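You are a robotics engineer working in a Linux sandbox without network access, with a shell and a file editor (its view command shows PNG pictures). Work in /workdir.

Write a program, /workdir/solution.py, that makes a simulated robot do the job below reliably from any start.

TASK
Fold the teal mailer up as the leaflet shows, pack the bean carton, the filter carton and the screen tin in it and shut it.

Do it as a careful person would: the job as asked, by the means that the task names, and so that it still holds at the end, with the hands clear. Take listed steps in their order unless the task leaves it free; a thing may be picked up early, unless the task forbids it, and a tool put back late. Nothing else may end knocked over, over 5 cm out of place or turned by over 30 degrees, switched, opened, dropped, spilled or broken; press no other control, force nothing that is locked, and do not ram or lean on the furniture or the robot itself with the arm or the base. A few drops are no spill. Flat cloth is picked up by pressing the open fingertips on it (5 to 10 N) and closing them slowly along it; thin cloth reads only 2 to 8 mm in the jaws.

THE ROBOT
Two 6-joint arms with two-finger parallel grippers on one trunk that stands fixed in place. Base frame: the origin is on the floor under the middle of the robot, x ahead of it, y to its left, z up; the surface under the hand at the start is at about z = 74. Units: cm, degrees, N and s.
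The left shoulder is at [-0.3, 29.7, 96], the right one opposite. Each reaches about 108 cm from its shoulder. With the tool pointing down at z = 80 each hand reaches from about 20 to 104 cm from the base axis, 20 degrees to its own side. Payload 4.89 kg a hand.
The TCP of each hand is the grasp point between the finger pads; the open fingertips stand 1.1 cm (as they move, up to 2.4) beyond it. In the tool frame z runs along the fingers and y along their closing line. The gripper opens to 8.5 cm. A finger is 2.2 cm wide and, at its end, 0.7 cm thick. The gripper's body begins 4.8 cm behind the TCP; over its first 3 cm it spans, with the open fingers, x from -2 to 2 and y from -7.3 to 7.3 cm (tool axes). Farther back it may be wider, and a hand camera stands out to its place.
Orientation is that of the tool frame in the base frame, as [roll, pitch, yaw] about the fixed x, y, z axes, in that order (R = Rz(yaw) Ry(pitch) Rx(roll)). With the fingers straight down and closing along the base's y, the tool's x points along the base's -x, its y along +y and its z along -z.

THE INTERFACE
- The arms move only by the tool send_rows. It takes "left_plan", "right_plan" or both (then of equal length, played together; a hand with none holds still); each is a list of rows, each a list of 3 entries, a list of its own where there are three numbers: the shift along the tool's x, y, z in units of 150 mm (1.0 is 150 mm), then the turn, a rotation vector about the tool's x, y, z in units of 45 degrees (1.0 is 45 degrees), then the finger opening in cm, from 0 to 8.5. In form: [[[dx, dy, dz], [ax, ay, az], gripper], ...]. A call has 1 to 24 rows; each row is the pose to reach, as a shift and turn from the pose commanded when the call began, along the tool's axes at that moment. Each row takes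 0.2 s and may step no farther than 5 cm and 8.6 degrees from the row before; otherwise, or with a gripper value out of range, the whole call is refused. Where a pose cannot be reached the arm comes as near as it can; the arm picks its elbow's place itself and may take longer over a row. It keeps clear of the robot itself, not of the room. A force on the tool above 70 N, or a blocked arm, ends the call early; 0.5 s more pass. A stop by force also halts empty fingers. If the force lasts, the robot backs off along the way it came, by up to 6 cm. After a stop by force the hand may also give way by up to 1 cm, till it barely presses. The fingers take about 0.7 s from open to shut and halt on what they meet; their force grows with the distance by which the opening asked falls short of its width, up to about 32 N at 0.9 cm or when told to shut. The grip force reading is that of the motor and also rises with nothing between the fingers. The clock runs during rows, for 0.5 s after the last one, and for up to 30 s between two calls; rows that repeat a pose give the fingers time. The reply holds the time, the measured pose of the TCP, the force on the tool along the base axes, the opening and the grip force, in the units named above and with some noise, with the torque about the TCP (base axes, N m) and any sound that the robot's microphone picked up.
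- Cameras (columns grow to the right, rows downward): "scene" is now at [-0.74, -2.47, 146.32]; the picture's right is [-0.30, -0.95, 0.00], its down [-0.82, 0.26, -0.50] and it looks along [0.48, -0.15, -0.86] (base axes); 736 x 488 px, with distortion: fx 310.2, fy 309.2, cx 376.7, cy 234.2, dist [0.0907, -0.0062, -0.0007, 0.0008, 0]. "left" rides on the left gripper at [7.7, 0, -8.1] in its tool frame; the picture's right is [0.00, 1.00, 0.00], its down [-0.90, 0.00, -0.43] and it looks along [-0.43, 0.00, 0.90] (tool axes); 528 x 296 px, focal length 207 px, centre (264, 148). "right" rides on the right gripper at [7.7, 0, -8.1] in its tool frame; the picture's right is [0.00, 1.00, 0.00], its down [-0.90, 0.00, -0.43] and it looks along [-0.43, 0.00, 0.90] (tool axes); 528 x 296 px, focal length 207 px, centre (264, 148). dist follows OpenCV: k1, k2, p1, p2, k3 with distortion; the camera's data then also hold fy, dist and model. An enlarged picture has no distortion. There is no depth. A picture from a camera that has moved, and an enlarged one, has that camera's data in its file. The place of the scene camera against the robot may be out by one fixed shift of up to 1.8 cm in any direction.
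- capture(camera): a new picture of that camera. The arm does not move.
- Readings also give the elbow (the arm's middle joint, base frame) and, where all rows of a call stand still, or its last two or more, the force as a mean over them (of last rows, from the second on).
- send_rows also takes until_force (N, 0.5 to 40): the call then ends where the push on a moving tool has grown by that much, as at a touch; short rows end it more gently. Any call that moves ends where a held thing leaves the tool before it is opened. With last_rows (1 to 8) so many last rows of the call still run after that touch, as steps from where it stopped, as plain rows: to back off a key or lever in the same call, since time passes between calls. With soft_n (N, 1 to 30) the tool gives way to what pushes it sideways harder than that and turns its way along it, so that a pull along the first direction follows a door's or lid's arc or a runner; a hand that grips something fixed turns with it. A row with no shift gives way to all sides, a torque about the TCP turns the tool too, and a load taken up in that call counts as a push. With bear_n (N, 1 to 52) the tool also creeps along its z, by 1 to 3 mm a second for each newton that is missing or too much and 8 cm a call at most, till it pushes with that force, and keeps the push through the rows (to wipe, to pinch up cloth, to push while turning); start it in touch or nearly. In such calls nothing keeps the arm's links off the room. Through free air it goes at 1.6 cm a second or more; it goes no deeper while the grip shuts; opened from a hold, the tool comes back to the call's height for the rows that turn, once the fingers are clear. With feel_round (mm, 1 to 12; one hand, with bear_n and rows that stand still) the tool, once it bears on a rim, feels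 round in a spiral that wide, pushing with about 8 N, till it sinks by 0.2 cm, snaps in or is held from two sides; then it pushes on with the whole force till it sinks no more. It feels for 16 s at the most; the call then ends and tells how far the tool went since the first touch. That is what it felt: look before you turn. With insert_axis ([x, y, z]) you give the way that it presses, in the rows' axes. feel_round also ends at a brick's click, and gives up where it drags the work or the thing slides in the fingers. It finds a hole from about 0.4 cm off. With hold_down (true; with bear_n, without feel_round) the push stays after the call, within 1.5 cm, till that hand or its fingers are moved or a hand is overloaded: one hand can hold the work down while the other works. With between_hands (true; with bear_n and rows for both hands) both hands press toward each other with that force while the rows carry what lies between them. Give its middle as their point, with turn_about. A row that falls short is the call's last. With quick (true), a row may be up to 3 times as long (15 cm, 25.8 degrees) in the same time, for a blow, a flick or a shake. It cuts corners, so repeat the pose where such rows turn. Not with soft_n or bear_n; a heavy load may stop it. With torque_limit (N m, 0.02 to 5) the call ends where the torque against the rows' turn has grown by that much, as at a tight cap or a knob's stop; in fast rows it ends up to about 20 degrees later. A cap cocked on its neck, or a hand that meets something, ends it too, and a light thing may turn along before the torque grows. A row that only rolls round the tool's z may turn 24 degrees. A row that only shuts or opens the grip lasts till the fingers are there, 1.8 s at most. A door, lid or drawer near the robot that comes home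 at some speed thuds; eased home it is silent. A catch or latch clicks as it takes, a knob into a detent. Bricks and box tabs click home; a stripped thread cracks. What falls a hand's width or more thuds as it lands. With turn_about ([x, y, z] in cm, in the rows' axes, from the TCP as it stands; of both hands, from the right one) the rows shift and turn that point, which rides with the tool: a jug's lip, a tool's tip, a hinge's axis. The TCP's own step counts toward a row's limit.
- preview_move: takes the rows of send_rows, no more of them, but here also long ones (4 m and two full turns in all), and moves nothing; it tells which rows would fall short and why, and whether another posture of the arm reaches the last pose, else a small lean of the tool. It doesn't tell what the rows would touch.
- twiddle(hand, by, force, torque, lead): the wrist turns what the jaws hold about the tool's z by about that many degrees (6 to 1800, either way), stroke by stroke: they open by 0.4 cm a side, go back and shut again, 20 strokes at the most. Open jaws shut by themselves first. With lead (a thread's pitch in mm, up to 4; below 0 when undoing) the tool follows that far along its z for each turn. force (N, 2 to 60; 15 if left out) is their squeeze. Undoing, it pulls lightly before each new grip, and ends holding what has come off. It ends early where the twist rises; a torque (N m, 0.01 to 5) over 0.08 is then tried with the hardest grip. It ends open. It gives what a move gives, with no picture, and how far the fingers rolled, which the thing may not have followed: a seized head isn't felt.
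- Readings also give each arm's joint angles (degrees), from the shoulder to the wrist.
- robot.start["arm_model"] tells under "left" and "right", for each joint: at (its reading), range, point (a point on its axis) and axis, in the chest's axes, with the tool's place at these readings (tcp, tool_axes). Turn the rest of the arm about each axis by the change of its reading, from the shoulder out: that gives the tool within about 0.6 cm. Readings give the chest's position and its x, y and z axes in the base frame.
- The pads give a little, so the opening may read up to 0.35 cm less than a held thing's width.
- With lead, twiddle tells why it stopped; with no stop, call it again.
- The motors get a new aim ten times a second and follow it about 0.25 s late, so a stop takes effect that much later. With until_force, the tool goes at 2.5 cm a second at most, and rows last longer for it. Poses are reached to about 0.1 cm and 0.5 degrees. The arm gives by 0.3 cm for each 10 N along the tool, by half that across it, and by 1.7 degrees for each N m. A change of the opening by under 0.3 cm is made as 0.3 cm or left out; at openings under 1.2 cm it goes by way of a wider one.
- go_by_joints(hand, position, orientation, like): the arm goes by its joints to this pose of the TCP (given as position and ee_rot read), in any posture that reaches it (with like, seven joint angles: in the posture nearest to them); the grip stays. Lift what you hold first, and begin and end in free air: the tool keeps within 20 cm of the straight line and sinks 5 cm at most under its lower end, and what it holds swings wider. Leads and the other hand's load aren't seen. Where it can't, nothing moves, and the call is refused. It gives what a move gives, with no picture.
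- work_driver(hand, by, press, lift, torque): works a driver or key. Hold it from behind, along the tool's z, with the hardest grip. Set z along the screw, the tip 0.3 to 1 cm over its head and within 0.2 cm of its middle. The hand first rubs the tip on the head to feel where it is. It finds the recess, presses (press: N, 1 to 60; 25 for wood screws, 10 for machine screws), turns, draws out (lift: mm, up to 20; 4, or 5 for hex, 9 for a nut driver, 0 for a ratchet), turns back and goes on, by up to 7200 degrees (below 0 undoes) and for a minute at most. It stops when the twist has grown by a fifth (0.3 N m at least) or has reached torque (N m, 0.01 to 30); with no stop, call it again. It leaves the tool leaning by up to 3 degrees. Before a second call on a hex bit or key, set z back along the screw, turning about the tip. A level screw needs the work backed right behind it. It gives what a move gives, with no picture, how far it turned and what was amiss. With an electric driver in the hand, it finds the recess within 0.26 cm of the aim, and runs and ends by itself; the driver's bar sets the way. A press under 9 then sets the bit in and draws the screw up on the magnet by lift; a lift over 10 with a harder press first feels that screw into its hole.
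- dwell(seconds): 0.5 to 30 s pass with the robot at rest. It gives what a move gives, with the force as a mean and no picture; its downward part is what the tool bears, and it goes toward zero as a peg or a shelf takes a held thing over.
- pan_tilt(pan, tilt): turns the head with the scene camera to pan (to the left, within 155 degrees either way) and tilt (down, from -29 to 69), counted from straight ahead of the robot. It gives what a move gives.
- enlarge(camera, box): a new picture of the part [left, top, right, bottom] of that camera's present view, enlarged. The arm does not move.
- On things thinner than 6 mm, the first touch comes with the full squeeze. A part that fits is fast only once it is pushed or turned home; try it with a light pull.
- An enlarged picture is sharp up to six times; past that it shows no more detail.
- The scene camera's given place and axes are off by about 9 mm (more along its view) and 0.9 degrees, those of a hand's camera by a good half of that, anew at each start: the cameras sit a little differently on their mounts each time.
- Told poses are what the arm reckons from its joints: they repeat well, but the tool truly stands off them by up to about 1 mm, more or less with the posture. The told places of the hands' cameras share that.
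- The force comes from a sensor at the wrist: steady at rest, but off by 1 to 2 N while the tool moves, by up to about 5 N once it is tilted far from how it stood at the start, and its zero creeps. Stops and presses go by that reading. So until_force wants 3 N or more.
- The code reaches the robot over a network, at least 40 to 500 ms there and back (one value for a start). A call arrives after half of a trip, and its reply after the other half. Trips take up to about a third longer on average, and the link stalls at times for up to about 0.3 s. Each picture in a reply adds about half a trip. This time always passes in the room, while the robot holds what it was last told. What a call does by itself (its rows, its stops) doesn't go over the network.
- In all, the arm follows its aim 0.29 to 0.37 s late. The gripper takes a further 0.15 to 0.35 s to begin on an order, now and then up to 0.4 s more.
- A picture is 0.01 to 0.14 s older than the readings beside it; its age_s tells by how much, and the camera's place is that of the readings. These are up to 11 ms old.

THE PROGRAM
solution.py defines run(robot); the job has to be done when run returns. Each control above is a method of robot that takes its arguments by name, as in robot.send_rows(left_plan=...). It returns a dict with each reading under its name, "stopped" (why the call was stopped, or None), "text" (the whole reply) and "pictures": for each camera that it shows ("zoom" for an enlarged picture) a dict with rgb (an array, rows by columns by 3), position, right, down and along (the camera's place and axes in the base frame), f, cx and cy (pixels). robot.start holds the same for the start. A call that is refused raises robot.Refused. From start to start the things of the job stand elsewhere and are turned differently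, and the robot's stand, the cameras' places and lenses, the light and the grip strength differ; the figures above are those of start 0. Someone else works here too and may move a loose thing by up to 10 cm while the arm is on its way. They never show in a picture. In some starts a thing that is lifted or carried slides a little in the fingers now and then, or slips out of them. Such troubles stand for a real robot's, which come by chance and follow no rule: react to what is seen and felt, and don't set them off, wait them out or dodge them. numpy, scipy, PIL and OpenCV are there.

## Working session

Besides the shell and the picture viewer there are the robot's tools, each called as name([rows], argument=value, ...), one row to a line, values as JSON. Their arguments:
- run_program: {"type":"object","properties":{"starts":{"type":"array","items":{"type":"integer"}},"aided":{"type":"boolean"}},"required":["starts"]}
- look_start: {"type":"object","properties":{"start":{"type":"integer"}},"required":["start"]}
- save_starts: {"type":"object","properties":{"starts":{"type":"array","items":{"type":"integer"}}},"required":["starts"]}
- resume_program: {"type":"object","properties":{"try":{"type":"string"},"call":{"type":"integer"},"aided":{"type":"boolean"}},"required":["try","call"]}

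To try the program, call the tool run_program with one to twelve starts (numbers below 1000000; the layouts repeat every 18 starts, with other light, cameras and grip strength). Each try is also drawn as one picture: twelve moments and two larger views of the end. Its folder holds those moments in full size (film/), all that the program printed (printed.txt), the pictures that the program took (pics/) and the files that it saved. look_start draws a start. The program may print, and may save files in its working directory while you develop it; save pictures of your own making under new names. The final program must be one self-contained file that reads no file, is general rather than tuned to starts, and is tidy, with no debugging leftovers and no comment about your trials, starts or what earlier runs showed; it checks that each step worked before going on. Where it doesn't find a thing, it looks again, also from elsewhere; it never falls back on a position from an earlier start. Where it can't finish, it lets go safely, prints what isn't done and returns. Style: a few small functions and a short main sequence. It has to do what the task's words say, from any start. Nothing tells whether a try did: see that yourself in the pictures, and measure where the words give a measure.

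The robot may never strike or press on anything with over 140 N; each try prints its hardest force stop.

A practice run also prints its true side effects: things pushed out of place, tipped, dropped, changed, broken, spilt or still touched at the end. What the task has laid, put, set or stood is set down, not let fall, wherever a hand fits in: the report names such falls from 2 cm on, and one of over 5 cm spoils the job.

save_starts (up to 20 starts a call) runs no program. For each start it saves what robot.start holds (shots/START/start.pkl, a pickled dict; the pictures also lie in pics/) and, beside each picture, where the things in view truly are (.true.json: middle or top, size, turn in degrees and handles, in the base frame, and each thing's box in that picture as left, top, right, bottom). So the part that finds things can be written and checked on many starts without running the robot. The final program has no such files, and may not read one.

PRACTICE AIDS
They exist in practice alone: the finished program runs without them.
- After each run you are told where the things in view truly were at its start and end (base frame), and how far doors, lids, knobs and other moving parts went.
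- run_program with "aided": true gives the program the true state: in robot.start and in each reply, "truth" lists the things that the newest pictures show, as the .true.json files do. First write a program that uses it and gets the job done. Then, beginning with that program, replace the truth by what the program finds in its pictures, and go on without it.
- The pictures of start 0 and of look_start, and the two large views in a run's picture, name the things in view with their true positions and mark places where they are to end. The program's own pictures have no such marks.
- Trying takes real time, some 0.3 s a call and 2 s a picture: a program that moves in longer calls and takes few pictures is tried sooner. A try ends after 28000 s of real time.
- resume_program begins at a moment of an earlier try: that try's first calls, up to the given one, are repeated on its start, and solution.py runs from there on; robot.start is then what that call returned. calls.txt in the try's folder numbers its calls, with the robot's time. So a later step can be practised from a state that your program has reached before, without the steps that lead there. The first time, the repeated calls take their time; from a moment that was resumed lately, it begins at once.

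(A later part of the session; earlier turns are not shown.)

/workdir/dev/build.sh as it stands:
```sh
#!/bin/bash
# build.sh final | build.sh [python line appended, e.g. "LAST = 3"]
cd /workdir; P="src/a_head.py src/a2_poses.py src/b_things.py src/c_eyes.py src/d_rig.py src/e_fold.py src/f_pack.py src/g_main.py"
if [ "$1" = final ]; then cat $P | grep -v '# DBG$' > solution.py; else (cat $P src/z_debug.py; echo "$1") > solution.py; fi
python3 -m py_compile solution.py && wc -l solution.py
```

```bash
cd /workdir; cat src/e_fold.py
```

```text
# ---------------------------------------------------------------- front and back wall

class Flap:
    """An edge of the flat blank that two open fingertips swing up about a crease."""

    def __init__(self, hinge, spot, normal, gap, first):
        self.hinge, self.axis = vec(hinge, 0, 0.15), -np.sign(hinge) * Y
        self.spot, self.out, self.gap = vec(*spot, 0), unit(normal), gap
        self.along, self.apart = np.cross(self.out, Z), gap + 1.6
        self.first = first * np.sign(self.along[1])

    def pose(self, swing, slant, depth=0.0, inset=0.0, roll=0.0, yaw=0.0, on=0):
        """slant: lean from the card's normal; depth: tips past the edge; on: the finger meant (1 first, -1 second)."""
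        facing = np.sign(self.out[0])
        upright = aim(-Z, -facing * self.out)
        axes = turn(self.along, -slant) @ turn(Z, -yaw * self.first) @ turn(self.out, -roll * self.first) @ upright
        aside = on * self.first * self.apart / 2
        point = self.spot + aside * self.along - inset * self.out - depth * (Z * cos(min(slant, 90)) + self.out * sin(min(slant, 90)))
        pose = tips_at(point, axes, self.gap, 1.1 * facing, aside * np.sign(upright[:, 1] @ self.along))
        return swung(pose, self.hinge, self.axis, swing)


FRONT_EDGE = Flap(-5.9, (-13.1, -5.3), -X, 5.0, 1)
WING_EDGE = Flap(5.9, (22.6, 12.05), (0.937, 0.35, 0), 3.2, -1)


def bear_down(rig, hand, force):
    rig.shift(hand, -2 * Z, until_force=4)
    for _ in range(4):
        short = force - rig.force(hand)[2]
        if short > 3:
            rig.shift(hand, -min(0.5, short / 30) * Z)


def pin_floor(rig, hand, pose):
    come_over(rig, hand, moved(pose, vec(3, 4 * SIDE[hand], 3)))
    rig.go(hand, moved(pose, 7 * Z), moved(pose, 1.2 * Z))
    rig.shift(hand, -2.5 * Z, until_force=4)
    rig.go(hand, *[rig.now(hand)] * 8, bear_n=30, hold_down=True)


def unpin_floor(rig, hand):
    rig.shift(hand, 3.5 * Z)
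    rig.sync(hand)
    rig.shift(hand, vec(3, 4 * SIDE[hand], 12))


def down_to_table(rig, hand, pose):
    """From just above the pose, feel for the table and stay a hair above it."""
    if rig.go(hand, moved(pose, -0.6 * Z), until_force=3):
        rig.shift(hand, 0.06 * Z)
    else:
        rig.go(hand, pose)


def lean_on(rig, hand, way, force):
    """Move that way till the fingers press on an edge with the force. Tells whether they met one."""
    rest = rig.force(hand)
    for distance in (1.8, 1.0):
        rig.shift(hand, distance * way, until_force=4)
        rig.shift(hand, 0.25 * way)
        push = (rest - rig.force(hand)) @ way
        if push > 3:
            rig.shift(hand, np.clip((force - push) / 25, -0.2, 0.2) * way)
            return True
    return False


def get_under(rig, hand, flap, swing, force):
    """Lift the edge by the friction of one fingertip, then roll the other one in under it."""
    beside = flap.pose(0, 0, inset=-0.8, yaw=4, on=1)
    rig.go(hand, moved(beside, vec(0, 12 * SIDE[hand], 10) - 4 * flap.out), moved(beside, 3 * Z), moved(beside, 0.7 * Z))
    down_to_table(rig, hand, beside)
    if not lean_on(rig, hand, -flap.out, force):
        return
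    give = force / 25
    offset = rig.now(hand).at - flap.pose(0, 0, inset=give, yaw=4, on=1).at
    note(rig, f'edge offset {offset}', True)  # DBG
    roll = np.degrees(1.2 / flap.apart)

    def lifted(angle, share=1.0, **twist):
        return moved(flap.pose(angle, angle, inset=share * give, **twist), offset)

    rig.go(hand, *[lifted(angle, yaw=4, on=1) for angle in np.linspace(0, swing, 6)[1:]])
    rig.go(hand, *[lifted(swing, yaw=y, roll=r * roll, on=1) for y, r in ((4, 0.33), (4, 0.67), (4, 1), (2, 1), (0, 1))],
           *[lifted(swing, 0.8, yaw=y, roll=r * roll, on=-1, depth=1.2) for y, r in ((-2, 1), (-4, 1), (-4, 0.5), (-4, 0))],
           lifted(swing, 0.6, on=-1, depth=1.2))


def crease(rig, hand, poses, what):
    """Bend a wall far past upright and hold it there, so that it stays up."""
    rest = rig.force(hand)
    rig.go(hand, *poses)
    need(np.linalg.norm(rig.force(hand) - rest) > 4, f'the {what} did not come up')
    rig.wait(9)


def turn_blank(rig):
    """Square the blank up, with a hand in each notch between ear and wing, if its front lies under the left shoulder."""
    def in_notch(hand, y, z=0.0):
        return reflected(tips_at((13.9, y, z), aim(-Z, Y), 0), SIDE[hand])

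    for _ in range(3):
        x, y, _ = placed(FRONT_EDGE.spot, rig.place)
        if x > 24 or y < 21:
            return
        rig.play({hand: [in_notch(hand, 19, 14), in_notch(hand, 17.5, 0.7)] for hand in SIDE})
        for hand in SIDE:
            down_to_table(rig, hand, in_notch(hand, 17.5))
        poses = {hand: [in_notch(hand, 13.4, rig.now(hand).at[2] - tip_reach(0))] for hand in SIDE}
        rig.play(poses, step=1.0)
        rig.place = np.r_[rig.place[:3] + vec(1, -5, 0), 0]
        rig.play(poses, step=1.0)
        rig.play({hand: [in_notch(hand, 15, 2), in_notch(hand, 19, 14)] for hand in SIDE})
        find_mailer(rig)


def fold_front(rig):
    def push(angle):
        return FRONT_EDGE.pose(angle, 1.15 * angle - 3, 1.5)

    turn_blank(rig)
    pin_floor(rig, 'left', tips_at((2.5, 3.0, 0.3), lean(X, 35), 8.5, dx=-1.1))
    get_under(rig, 'right', FRONT_EDGE, 18, 9.5)
    rig.go('right', *map(push, (25, 32, 40, 50, 60, 70, 80, 90)))
    crease(rig, 'right', map(push, range(100, 151, 10)), 'front wall')
    rig.go('right', *map(push, (135, 120, 105, 90, 75)), moved(push(75), vec(0, -2, 4)), tips_at((-9, -16, 14), DOWN, 5.0))
    unpin_floor(rig, 'left')
    rig.shape = FRONT_UP


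def behind_back(angle, radius=5.7, y=5.0):
    """Shut fingers on the outside of the back wall, which stands at that angle, or of the lid above it."""
    normal = vec(sin(angle), 0, -cos(angle))
    return against(vec(5.9 + radius * cos(angle), y, 0.15 + radius * sin(angle)) + 0.15 * normal, normal, lean(X, 52, Y), 0)


def fold_back(rig):
    """Raise lid and back wall by the edge of a wing, then slide down their outside to the wall."""
    pin_floor(rig, 'right', tips_at((-3.3, -1.5, 0.3), lean(-X, 14), 7.0, dx=1.1))
    get_under(rig, 'left', WING_EDGE, 7.5, 7.5)
    rig.go('left', *[WING_EDGE.pose(a, a + min(22, 1.5 * (a - 7.5)), 1.6, 0.1) for a in (12, 18, 25, 32, 40, 50, 60, 70, 80)])
    rig.go('left', WING_EDGE.pose(85, 115, 3.0), behind_back(85, 13, 10.5), behind_back(85, 11, 7), behind_back(85), behind_back(92))
    crease(rig, 'left', map(behind_back, (100, 110, 120, 130, 140, 150, 157)), 'back wall')
    rig.go('left', *map(behind_back, (135, 120, 105, 90, 70)), moved(behind_back(70), vec(2, 0, -2.5)),
           tips_at((11, 13, 3), lean(X + Y, 52, Y), 0), tips_at((11, 22, 8), lean(Y, 20, Y), 0), moved(watching('left', 20), 5 * Y))
    unpin_floor(rig, 'right')
    rig.shape = WALLS_UP


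# ---------------------------------------------------------------- ears and side walls

def on_front_wall(side):
    return opened(tips_at((-5.9, 4.5 * side, 4.3), lean(side * Y, 25, side * Y), 0), 6.0)


def slide_into_reach(rig):
    """Slide the mailer, which one hand holds, to where both hands can work all round it."""
    x, y, z, yaw = rig.place
    forward = max(0, 46 - x)
    goal = vec(x + forward, max(y, min(y + forward / 2, 27)), z, np.clip(yaw, -7, 10))
    if np.abs(goal - rig.place).max() > 1:
        poses, rig.place = {hand: [rig.now(hand)] for hand in SIDE}, goal
        rig.play(poses, step=1.5)


def behind_ear(side, end, angle):
    """The inner finger on the ear of the back (end 1) or front (-1) wall, bent in by that angle.

    The back ear is pushed low down, or the wall would rise with it and dig it into the side strip.
    """
    normal, along = vec(end * cos(angle), side * sin(angle), 0), vec(-end * sin(angle), side * cos(angle), 0)
    tilt, radius, height, gap = 0, 3.6, 4.0, 4.5
    if end > 0:
        tilt, radius, height, gap = (np.interp(angle, (30, 90, 105), values) for values in ((45, 10, 0), (4.4, 3.6, 3.6), (2.4, 3.6, 4.0), (0, 0, 4.5)))
    return against(vec(5.9 * end, 9.5 * side, height) + radius * along + 0.15 * normal, normal, lean(side * Y, tilt), gap, -side)


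def fold_ear(rig, hand, end):
    side = SIDE[hand]
    first, last = behind_ear(side, end, -26), behind_ear(side, end, 70)
    rig.go(hand, moved(first, vec(0, 6 * side, 10)), moved(first, vec(0.8, 3.5 * side, 2)), first, *[behind_ear(side, end, angle) for angle in (0, 15, 30)])
    for angles in ((45,), (60, 75)):
        rig.go(hand, *[behind_ear(side, end, angle) for angle in angles])
        need(np.linalg.norm(rig.force(hand)) < 9, f'a {hand} ear jams')
    rig.go(hand, *[behind_ear(side, end, angle) for angle in (90, 105, 120, 135, 155)])
    rig.wait(7)
    rig.go(hand, *[behind_ear(side, end, angle) for angle in (130, 110, 90)], last, moved(last, vec(0, 3 * side, 8)))


def fold_ears(rig, hand):
    side = SIDE[hand]
    take_hold(rig, OTHER[hand], on_front_wall(-side), 0.3, 'front wall')
    slide_into_reach(rig)
    for end in (1, -1):
        fold_ear(rig, hand, end)
    rig.go(hand, moved(watching(hand, 14), -2 * X))
    view = rig.look(hand)
    for end in (1, -1):
        behind = placed([(7.6 * end, y * side, 0) for y in (10, 10.6, 11.2)], rig.place)
        note(rig, f'ear check {view.shows("teal", view.project(behind)[0])}')  # DBG
        need(view.shows('teal', view.project(behind)[0]).sum() < 0, f'a {hand} ear still sticks out')
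    let_go(rig, OTHER[hand], 4.0)


def under_strip(side, rise, roll=0.0, out=0.0):
    """Shut fingers under the end of the side strip, which rises at that angle from a floor rolled so far."""
    y, z = 19.6 * cos(roll) - 9.8 + 15.3 * cos(rise) + out, 19.6 * sin(roll) + 15.3 * sin(rise)
    return tips_at((-3.1, y * side, z), lean(side * Y, 25), 0, dy=-1.5 * side, dz=-2.7)


def on_strip(side, outer, top, inner, gap, tilt):
    """The inner finger on the inner wall, the strip's three creases being bent so far."""
    def way(angle):
        return vec(0, side * cos(angle), sin(angle))

    normal = way(outer + top + inner - 90)
    point = vec(-3.1, 9.8 * side, 0.15) + 7.34 * way(outer) + 0.66 * way(outer + top) + 4.5 * way(outer + top + inner)
    return against(point + 0.15 * normal, normal, lean(side * Y, tilt), gap, -side)


def astride_side(side, height, gap):
    return opened(tips_at((-3.1, 9.47 * side, height), DOWN, 1.0), gap)


def raise_strip(rig, hand):
    """The other hand tips the mailer, so that this one gets under the strip and brings it up and over."""
    side, hold = SIDE[hand], rig.now(OTHER[hand])

    def tipped(roll):
        return swung(hold, (0, -9.8 * side, 0), side * X, roll)

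    def under(roll):
        return under_strip(side, np.degrees(np.arcsin((34.9 * sin(9) - 19.6 * sin(roll)) / 15.3)), roll)

    beside, rolls = under_strip(side, 9, 9, 2.5), (7, 5, 3, 1, 0)
    rig.play({hand: [moved(beside, 12 * Z), beside, under_strip(side, 9, 9, 0.2)], OTHER[hand]: [hold, tipped(9), tipped(9)]}, step=3)
    rig.play({hand: [under(roll) for roll in rolls], OTHER[hand]: [tipped(roll) for roll in rolls]})
    rig.go(hand, *[under_strip(side, rise) for rise in (28, 36, 45, 55, 65)], on_strip(side, 78, 0, 0, 0, 25), on_strip(side, 90, 0, 0, 0, 22))
    bends = ((15, 0, 1.5, 20), (30, 0, 3, 18), (45, 0, 4.5, 16), (55, 10, 5.8, 14), (55, 25, 5.8, 12), (55, 35, 5.8, 10))
    rig.go(hand, *[on_strip(side, 90, *bend) for bend in bends])


def catch_strip(rig, hand):
    """Take astride a strip that has sprung half open, and bring its outer wall upright."""
    def outside(angle):
        normal = vec(0, side * sin(angle), -cos(angle))
        point = vec(-3.1, side * (9.8 + 6.3 * cos(angle)), 0.15 + 6.3 * sin(angle)) + 0.15 * normal
        return against(point, normal, lean(side * Y, 76 - 0.55 * angle), 6.5, side)

    side = SIDE[hand]
    rig.go(hand, moved(outside(33), vec(0, 8 * side, 12)), backed(outside(33), 7), *map(outside, (33, 45, 60, 75, 90)))
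    rig.go(hand, on_strip(side, 90, 55, 35, 5.8, 10), on_strip(side, 90, 65, 45, 5.8, 8))


def bring_strip_up(rig, hand):
    rig.go(hand, watching(hand))
    view, end = rig.look(hand), placed([(x, 23 * SIDE[hand], 0.3) for x in range(-4, 5)], rig.place)
    note(rig, f'strip end {view.shows("teal", view.project(end)[0])}')  # DBG
    (raise_strip if view.shows('teal', view.project(end)[0]).sum() > 0 else catch_strip)(rig, hand)


def close_strip(rig, hand):
    """Bring the inner wall down and lift its tabs over the floor. Tells whether it lies against the outer one."""
    side = SIDE[hand]
    for bend in ((65, 40, 5.8, 8), (70, 50, 5.2, 5), (75, 60, 4.4, 0), (80, 67, 3.6, 0), (85, 73, 2.8, 0), (88, 81, 1.9, 0)):
        rig.go(hand, on_strip(side, 90, *bend))
    rig.go(hand, astride_side(side, 2.8, 1.2))
    rig.grip(hand, 0)
    for lift in (0.45, 0.45, 0.45, 0.3, 0.3, 0, 0, 0):
        if rig.gap(hand) > 1.15:
            rig.shift(hand, lift * Z)
    return 0.7 < rig.gap(hand) <= 1.15


def press_tabs(rig, hand, clicks):
    """Let the tabs find their slots and press on the wall till so many clicks have been heard."""
    for force in (35, 40, 40):
        rig.shift(hand, -3 * Z, until_force=4)
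        rig.grip(hand, 2.2)
        rig.go(hand, astride_side(SIDE[hand], 3.3, 2.2))
        rig.grip(hand, 0)
        while rig.clicks < clicks and rig.force(hand)[2] < force and rig.now(hand).at[2] > 3.6:
            rig.shift(hand, -0.22 * Z)
        if rig.clicks >= clicks:
            rig.go(hand, astride_side(SIDE[hand], 3.3, 0))
            return True
    return False


def lock_strip(rig, hand):
    side, clicks = SIDE[hand], rig.clicks + 2
    if not (close_strip(rig, hand) and press_tabs(rig, hand, clicks)):
        # The strip has to spring open beside the fingers, or they would lift the mailer by it.
        rig.go(hand, astride_side(side, 3.6, 3.0), *[on_strip(side, 90, *bend) for bend in ((70, 60, 5, 0), (55, 45, 7, 5), (45, 30, 8.5, 10))])
        rig.go(hand, moved(rig.now(hand), vec(0, 3 * side, 6)))
        raise Missed(f'the {hand} tabs did not click home')


def on_lid(pose, wall, lid):
    """A pose at the flat lid, carried along as the back wall and the lid are bent by these angles."""
    return swung(swung(pose, (13.2, 0, 0.15), -Y, lid), (5.9, 0, 0.15), -Y, wall)


def prop_lid(rig, hand):
    """Bring the back wall upright by the edge of a wing."""
    def prop(wall, lid):
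        return reflected(on_lid(WING_EDGE.pose(0, wall + lid + 0.7 * (wall - 57), 2.0), wall, lid), side)

    side = SIDE[hand]
    first = prop(64, -38)
    rig.go(hand, tips_at((2, 22 * side, 22), DOWN, 3.2), moved(first, vec(0, 9 * side, 8)), moved(first, 7 * side * Y), first)
    rig.go(hand, *[prop(*angles) for angles in ((72, -30), (80, -27), (86, -24), (89, -18))], step=1.5)


def unprop_lid(rig, hand):
    last = rig.now(hand)
    rig.go(hand, moved(last, vec(3, 9 * SIDE[hand], 0)), moved(last, vec(0, 12 * SIDE[hand], 8)))


def fold_right_side(rig):
    take_hold(rig, 'left', on_front_wall(1), 0.3, 'front wall')
    prop_lid(rig, 'right')  # A sagging back wall would catch its ear on the top of the side wall.
    unprop_lid(rig, 'right')
    bring_strip_up(rig, 'right')
    let_go(rig, 'left', 4.0)
    prop_lid(rig, 'left')
    lock_strip(rig, 'right')
    unprop_lid(rig, 'left')
    let_go(rig, 'right', back=12)
    rig.shape = ONE_SIDE_UP


def fold_left_side(rig):
    take_hold(rig, 'right', astride_side(-1, 3.5, 3.5), 0.95, 'right wall')
    bring_strip_up(rig, 'left')
    lock_strip(rig, 'left')
    for hand in SIDE:
        let_go(rig, hand, back=12)
    rig.shape = BOX


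# ---------------------------------------------------------------- tuck flap and wings

LID = -29


def hold_side(rig, hand):
    take_hold(rig, hand, opened(tips_at((-2.0, 9.47 * SIDE[hand], 4.6), lean(-X, 15), 1.0), 3.5), 0.95, f'{hand} wall')


def on_tuck(bend, lid, gap):
    pose = opened(tips_at((27.4, 4.3, 0.15), aim(-X - Y, -X), 0), gap)
    return on_lid(swung(pose, (24.67, 0, 0.15), -Y, bend), 89.5, lid)


def fold_tuck(rig):
    hold_side(rig, 'right')
    first = on_tuck(0, LID, 7)
    rig.go('left', moved(backed(first, 7), vec(-8, 6, 5)), backed(first, 7), first)
    need(rig.grip('left', 0) > 0.15, 'the fingers missed the tuck flap')
    rig.go('left', *[on_tuck(bend, LID - bend / 7, 0) for bend in range(15, 121, 15)])
    rig.wait(5)
    rig.go('left', *[on_tuck(bend, LID - (bend - 65) / 4, 0) for bend in (105, 90, 70)])
    let_go(rig, 'left', back=7)
    let_go(rig, 'right')


def fold_wing(rig, hand):
    """Turn the wing in a pinch, then squeeze it toward the lid between the two fingers."""
    side = SIDE[hand]
    axes = aim(-side * Y * cos(30) - X * sin(30), -X)

    def pinch(bend, gap):
        return on_lid(swung(opened(tips_at((19.0, 11.5 * side, 0.15), axes, 0), gap), (0, 8.7 * side, 0.15), side * X, bend), 89.5, LID)

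    def push(bend, gap, off=0.0):
        normal = vec(0, side * sin(bend), -cos(bend))
        point = vec(19.8, side * (8.7 + 4.8 * cos(bend)), 0.15 + 4.8 * sin(bend)) + (0.15 + off) * normal
        return on_lid(against(point, normal, axes, gap, int(np.sign(axes[2, 1]))), 89.5, LID)

    def squeeze(gap):
        return on_lid(tips_at((19.8, 4.8 * side, gap / 2), axes, gap), 89.5, LID)

    hold_side(rig, OTHER[hand])
    first = backed(pinch(0, 6), 6.5)
    rig.go(hand, moved(first, vec(-5, 3 * side, 4)), first, pinch(0, 6))
    need(rig.grip(hand, 0) > 0.15, f'the fingers missed the {hand} wing')
    rig.go(hand, *[pinch(bend, 0) for bend in (*range(15, 106, 15), 90, 75, 60)])
    let_go(rig, hand, back=6)
    rig.go(hand, backed(pinch(30, 7), 8), push(55, 7.5, 3), *[push(bend, 7.5) for bend in (60, 75, 90)], push(110, 6.0), push(130, 4.2))
    rig.go(hand, squeeze(3.0), squeeze(1.6))
    rig.wait(7)
    rig.go(hand, push(130, 4.6), push(110, 6.5), push(90, 7.5), push(90, 7.5, 6))
    let_go(rig, OTHER[hand])
```

```bash
cd /workdir; cat src/f_pack.py src/g_main.py src/z_debug.py
```

```text
# ---------------------------------------------------------------- packing

STACK = 0.5
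CARRY = 9.5


def find_item(rig, item, guess, span):
    """The item's place on the table outside the mailer, or None."""
    views = [rig.zoom(guess, span + 6), rig.look('right')]
    place, seen = refine(views, item.shape, search(views, item.shape, guess, span, item.half_turn, 15), passes=(1.0, 0.7, 0.5))
    note(rig, f'{item.name} {place} seen {seen:.0f}', item.name)  # DBG
    outside = np.abs((place - rig.place)[:3] @ turn(Z, rig.place[3]))[:2] > (7, 11)
    return place if seen > 14 and outside.any() else None


def look_for(rig, item):
    """Look over the table beside and before the mailer, from several places if need be."""
    for x, y in ((0, -26), (14, -26), (-8, -36), (10, -40), (-8, -14)):
        rig.go('right', tips_at((x, y, 26), DOWN, 8.5))
        place = find_item(rig, item, np.r_[placed((4, -26, 0), rig.place), rig.place[3]], 32)
        if place is not None:
            return place
    raise Missed(f'the {item.name} is not in sight')


def grasp_of(rig, item, place, other=0):
    """Fingers across the item's width; other grasps lie along a carton or round the tin."""
    yaw, along = ((place[3] - rig.place[3] + 90) % 180 - 90, 1.5 * other) if item.half_turn else (60 * other, 0)
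    pose = tips_at(place[:3] + 0.3 * Z, turn(Z, rig.place[3] + yaw) @ DOWN, item.width, dx=along)
    return opened(rig.from_base(pose), item.width + 1.4)


def holds(rig, item):
    return abs(rig.gap('right') - item.width) < 0.6


def pick_up(rig, item):
    place = look_for(rig, item)
    for other in (0, 1, -1):
        for _ in range(4):
            rig.go('right', moved(grasp_of(rig, item, place, other), 9 * Z))
            earlier, place = place, find_item(rig, item, place, 13)
            need(place is not None, f'the {item.name} is out of sight')
            if np.linalg.norm((place - earlier)[:2]) < 2:
                break
        grasp = grasp_of(rig, item, place, other)
        rig.go('right', moved(grasp, 7 * Z), moved(grasp, 4.5 * Z))
        if not rig.go('right', grasp, until_force=6):
            rig.grip('right', item.width - 1)
            return need(holds(rig, item), f'the fingers missed the {item.name}')
        rig.go('right', moved(grasp, 9 * Z))
    raise Missed(f'the fingers find no room at the {item.name}')


def over_stack(item, height, x=STACK, y=0.0):
    return opened(tips_at((x, y, height + 0.3), DOWN, item.width), item.width - 1)


def seat_in_hand(rig, item):
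    """How far the held item's middle lies beyond the fingers, toward the lid."""
    expected = np.r_[rig.told['right'].at - (tip_reach(item.width) + 0.3) * Z, rig.place[3]]
    views = [rig.look('right')]
    place, seen = refine(views, item.shape, search(views, item.shape, expected, 3, 0, 1), slack=(2, 0.3, 0.3, 2), passes=(1.0, 0.6, 0.4))
    note(rig, f'in hand {turn(Z, -rig.place[3]) @ (place - expected)[:3]} {place[3] - expected[3]:.1f} seen {seen:.0f}', item.name)  # DBG
    return (place - expected)[:3] @ turn(Z, rig.place[3]) @ X if seen > 13 else 0.0


def lies_in_mailer(rig, item):
    view = rig.look('right')
    spots = placed([(x, y, 3.5) for x in range(-4, 6) for y in range(-8, 9)], rig.place)
    note(rig, f'area {(view.shows(item.shape.colour, view.project(spots)[0]) > 0).sum()}', item.name)  # DBG
    return (view.shows(item.shape.colour, view.project(spots)[0]) > 0).sum() > 12


def pack(rig, item):
    """Lay the item on the stack in the middle of the mailer, clear of the wings and the tuck flap."""
    rig.play({hand: [watching(hand)] for hand in SIDE})
    find_mailer(rig)
    pick_up(rig, item)
    picked, door = rig.now('right'), over_stack(item, CARRY, -4)
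    way = [moved(picked, CARRY * Z), moved(door, -20 * Y), door]
    rig.go('right', *way)
    if holds(rig, item):
        x = STACK - seat_in_hand(rig, item)
        rig.go('right', over_stack(item, CARRY, x))
        rig.go('right', over_stack(item, -0.5, x), until_force=4)
        if rig.now('right').at[2] > over_stack(item, 7 - item.height).at[2]:
            rig.go('right', over_stack(item, CARRY, x), *way[::-1], moved(picked, 2 * Z))
            rig.go('right', picked, until_force=4)
            raise Missed(f'the {item.name} did not go down into the mailer')
        rig.grip('right', item.width + 1.2)
        rig.go('right', opened(over_stack(item, CARRY - 1, x), item.width + 1.2))
    rig.go('right', opened(door, 7.5))
    packed = lies_in_mailer(rig, item)
    rig.go('right', opened(moved(door, vec(0, -16, 3)), 7.5))
    need(packed, f'the {item.name} slipped out of the fingers')


# ---------------------------------------------------------------- shutting

def astride_lid(angle, gap, bite=9.4, off=0.0):
    """Open fingers astride the lid's corner, the rear one on the lid's outside, that far from its hinge."""
    point = vec(5.9, 2.0, 7.45) + bite * vec(-sin(angle), 0, cos(angle)) + 0.15 * vec(cos(angle), 0, sin(angle))
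    axes = lean(X, max(0, -angle), Y)
    return tips_at(point + (off - gap / 2) * np.cross(axes[:, 2], Y), axes, gap)


def tuck_held(angle, tuck):
    """As astride_lid, with the front finger bending the tuck flap in to that angle."""
    return astride_lid(angle, 3.87 * (sin(angle) + cos(angle) * np.tan(np.radians(180 - angle - tuck))) + 0.4, 7.6)


def lid_angle(rig):
    """How far the lid leans forward from upright; each hand's camera sees its far edge against the table."""
    rig.play({hand: [watching(hand)] for hand in SIDE})
    find_mailer(rig)
    angles, seen = np.arange(-20, 91, 2), []
    for hand, side in SIDE.items():
        view = rig.look(hand)
        edge = placed([(5.9 - 9.5 * sin(angle), -8.4 * side, 7.6 + 9.5 * cos(angle)) for angle in angles], rig.place)
        seen.append(view.shows('teal', view.project(edge)[0]) > 0)
    note(rig, f'lid {["".join(".#"[int(k)] for k in s) for s in seen]}')  # DBG
    return min(angles[seen[0] & seen[1]], default=90)


def shut_lid(rig):
    start = min(lid_angle(rig) - 8, 44)
    pin = tips_at((0, -9.95, 7.6), lean(-Y, 30, -Y), 8.0, dx=-0.5)
    rig.go('right', moved(pin, vec(0, -7, 12)), moved(pin, vec(0, -2, 5)), moved(pin, Z))
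    bear_down(rig, 'right', 20)
    first = astride_lid(start, 8.5, off=1.0)
    rig.go('left', backed(first, 11), first)
    rig.go('left', *[astride_lid(angle, 8.5) for angle in np.linspace(start + 4, 48, 9)])
    need(np.linalg.norm(rig.force('left')) < 12, 'a wing of the lid lies on the rim')
    rig.go('left', astride_lid(48, 7), *[astride_lid(48, 6, bite) for bite in (9.4, 8.5, 7.6)])
    rig.go('left', tuck_held(48, 100), tuck_held(49, 113), tuck_held(50, 126))
    rig.shift('left', 0)
    for angle, tuck in ((56, 126), (62, 126), (68, 122)):
        rig.go('left', tuck_held(angle, tuck))
        need(np.linalg.norm(rig.force('left')) < 22, 'the tuck flap does not go in')
    rig.go('left', astride_lid(70, 5.5, 7.6), astride_lid(73, 7, 7.6))
    rig.go('left', astride_lid(80, 7, 7.6), astride_lid(86, 7, 7.6), until_force=15)
    bear_down(rig, 'left', 12)
    rig.wait(5)
    rig.shift('left', 9 * Z)
    rig.shift('right', vec(0, -4, 8))
    need(lid_angle(rig) > 76, 'the lid springs open')


# ---------------------------------------------------------------- the job

def attempt(rig, step, *arguments):
    """Do a step; where it misses, stand clear and do it again."""
    for tries_left in (2, 1, 0):
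        note(rig, f'== {step.__name__} {arguments and getattr(arguments[0], "name", arguments[0])}', True)  # DBG
        try:
            return step(rig, *arguments)
        except Missed as why:
            note(rig, f'MISSED {why}', True)  # DBG
            if not tries_left:
                raise
            print(f'{why}: trying again')
            stand_clear(rig)


def run(robot):
    rig = Rig(robot)
    steps = [(survey,), (fold_front,), (fold_back,), (fold_ears, 'left'), (fold_ears, 'right'),
             (fold_right_side,), (fold_left_side,), (fold_tuck,), (fold_wing, 'left'), (fold_wing, 'right'),
             *[(pack, item) for item in ITEMS], (shut_lid,)]
    steps = resume(rig, steps)  # DBG
    try:
        for step in steps:
            attempt(rig, *step)
    except (Missed, robot.Refused) as why:
        print(f'The mailer is not packed and shut: {why}')
        stand_clear(rig)
    note(rig, 'END', True)  # DBG


# ---- development only
import json, sys
np.set_printoptions(precision=2, suppress=True, linewidth=250)
LOG = open('log.txt', 'w'); COUNT = [0]; KNOWN = {}
FIRST, LAST, STATE = 0, 99, None
def truth_of(r):
    t = r.get('truth', []); t = t['things'] if isinstance(t, dict) else t
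    return {th['name']: th for th in t}
def angles(r):
    t = truth_of(r); m = t.get('teal mailer', {})
    return ' '.join(f"{''.join(w[0] for w in n.split()[2:])}={th['now']:.0f}" for n, th in sorted(t.items()) if 'now' in th and 'mailer' in n and abs(th['now']) > 1.5) + (f" @{m['centre']} {m['yaw'] + 90:.0f} t{m.get('tilt')}" if m else '')
def trace(rig, control, arguments):
    COUNT[0] += 1; r = rig.last; f = sys._getframe(2)
    while f.f_code.co_name in ('play', 'go', 'shift', 'grip', 'wait', 'look', 'zoom', '<listcomp>'): f = f.f_back
    out = f"{COUNT[0]} t{r['time']:.0f} {f.f_code.co_name}:{f.f_lineno}"
    for h in SIDE:
        if h + '_plan' in arguments:
            p = rig.from_base(rig.measured(h, 0)); out += f" {h[0]} {p.at + p.axes[:, 2] * tip_reach(min(8.5, max(0, rig.gap(h))))} F{np.round(rig.force(h), 1)} g{rig.gap(h)}"
    if control != 'send_rows': out += f" {control} {arguments.get('camera', '')}"
    extra = [l[:150] for l in r['text'].split('\n') if not l.startswith(('left', 'right', 'chest', 'head', 'time')) and 'as was asked' not in l and control in ('send_rows', 'dwell') and l.strip()]
    print(out, 'TOUCH' if r['stopped'] and 'as was asked' in r['stopped'] else '', '|', angles(r), *(['!!', extra] if extra else []), file=LOG, flush=True)
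def note(rig, text, more=None):
    if isinstance(more, str) and more in truth_of(rig.last): th = truth_of(rig.last)[more]; text += f" true {th['centre']} {th['yaw']} t{th.get('tilt')}"
    print('#', COUNT[0], text, '|', angles(rig.last), file=LOG, flush=True)
    if text.startswith('=='): print('STATE', json.dumps(dict(call=COUNT[0], place=rig.place.tolist(), gaps={h: rig.told[h].gap for h in SIDE}, mounts={k: v.round(3).tolist() for k, v in rig.mounts.items()}, gains={k: v.round(3).tolist() for k, v in rig.gains.items()}, shape=[k for k, v in globals().items() if v is rig.shape][0])), file=LOG, flush=True)
def resume(rig, steps):
    if STATE:
        COUNT[0] = STATE['call']; rig.place = vec(*STATE['place']); rig.shape = globals()[STATE['shape']]
        rig.mounts = {k: vec(*v) for k, v in STATE['mounts'].items()}; rig.gains = {k: vec(*v) for k, v in STATE['gains'].items()}
        rig.told = {h: opened(rig.told[h], STATE['gaps'][h]) for h in SIDE}; rig.scene = rig.look('scene')
    return steps[FIRST:LAST]
def fail_once(name):
    real = globals()[name]
    def once(*a):
        globals()[name] = real; return False
    globals()[name] = once
```

```bash
cd /workdir; dev/build.sh ""
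```

```text
1074 solution.py
```

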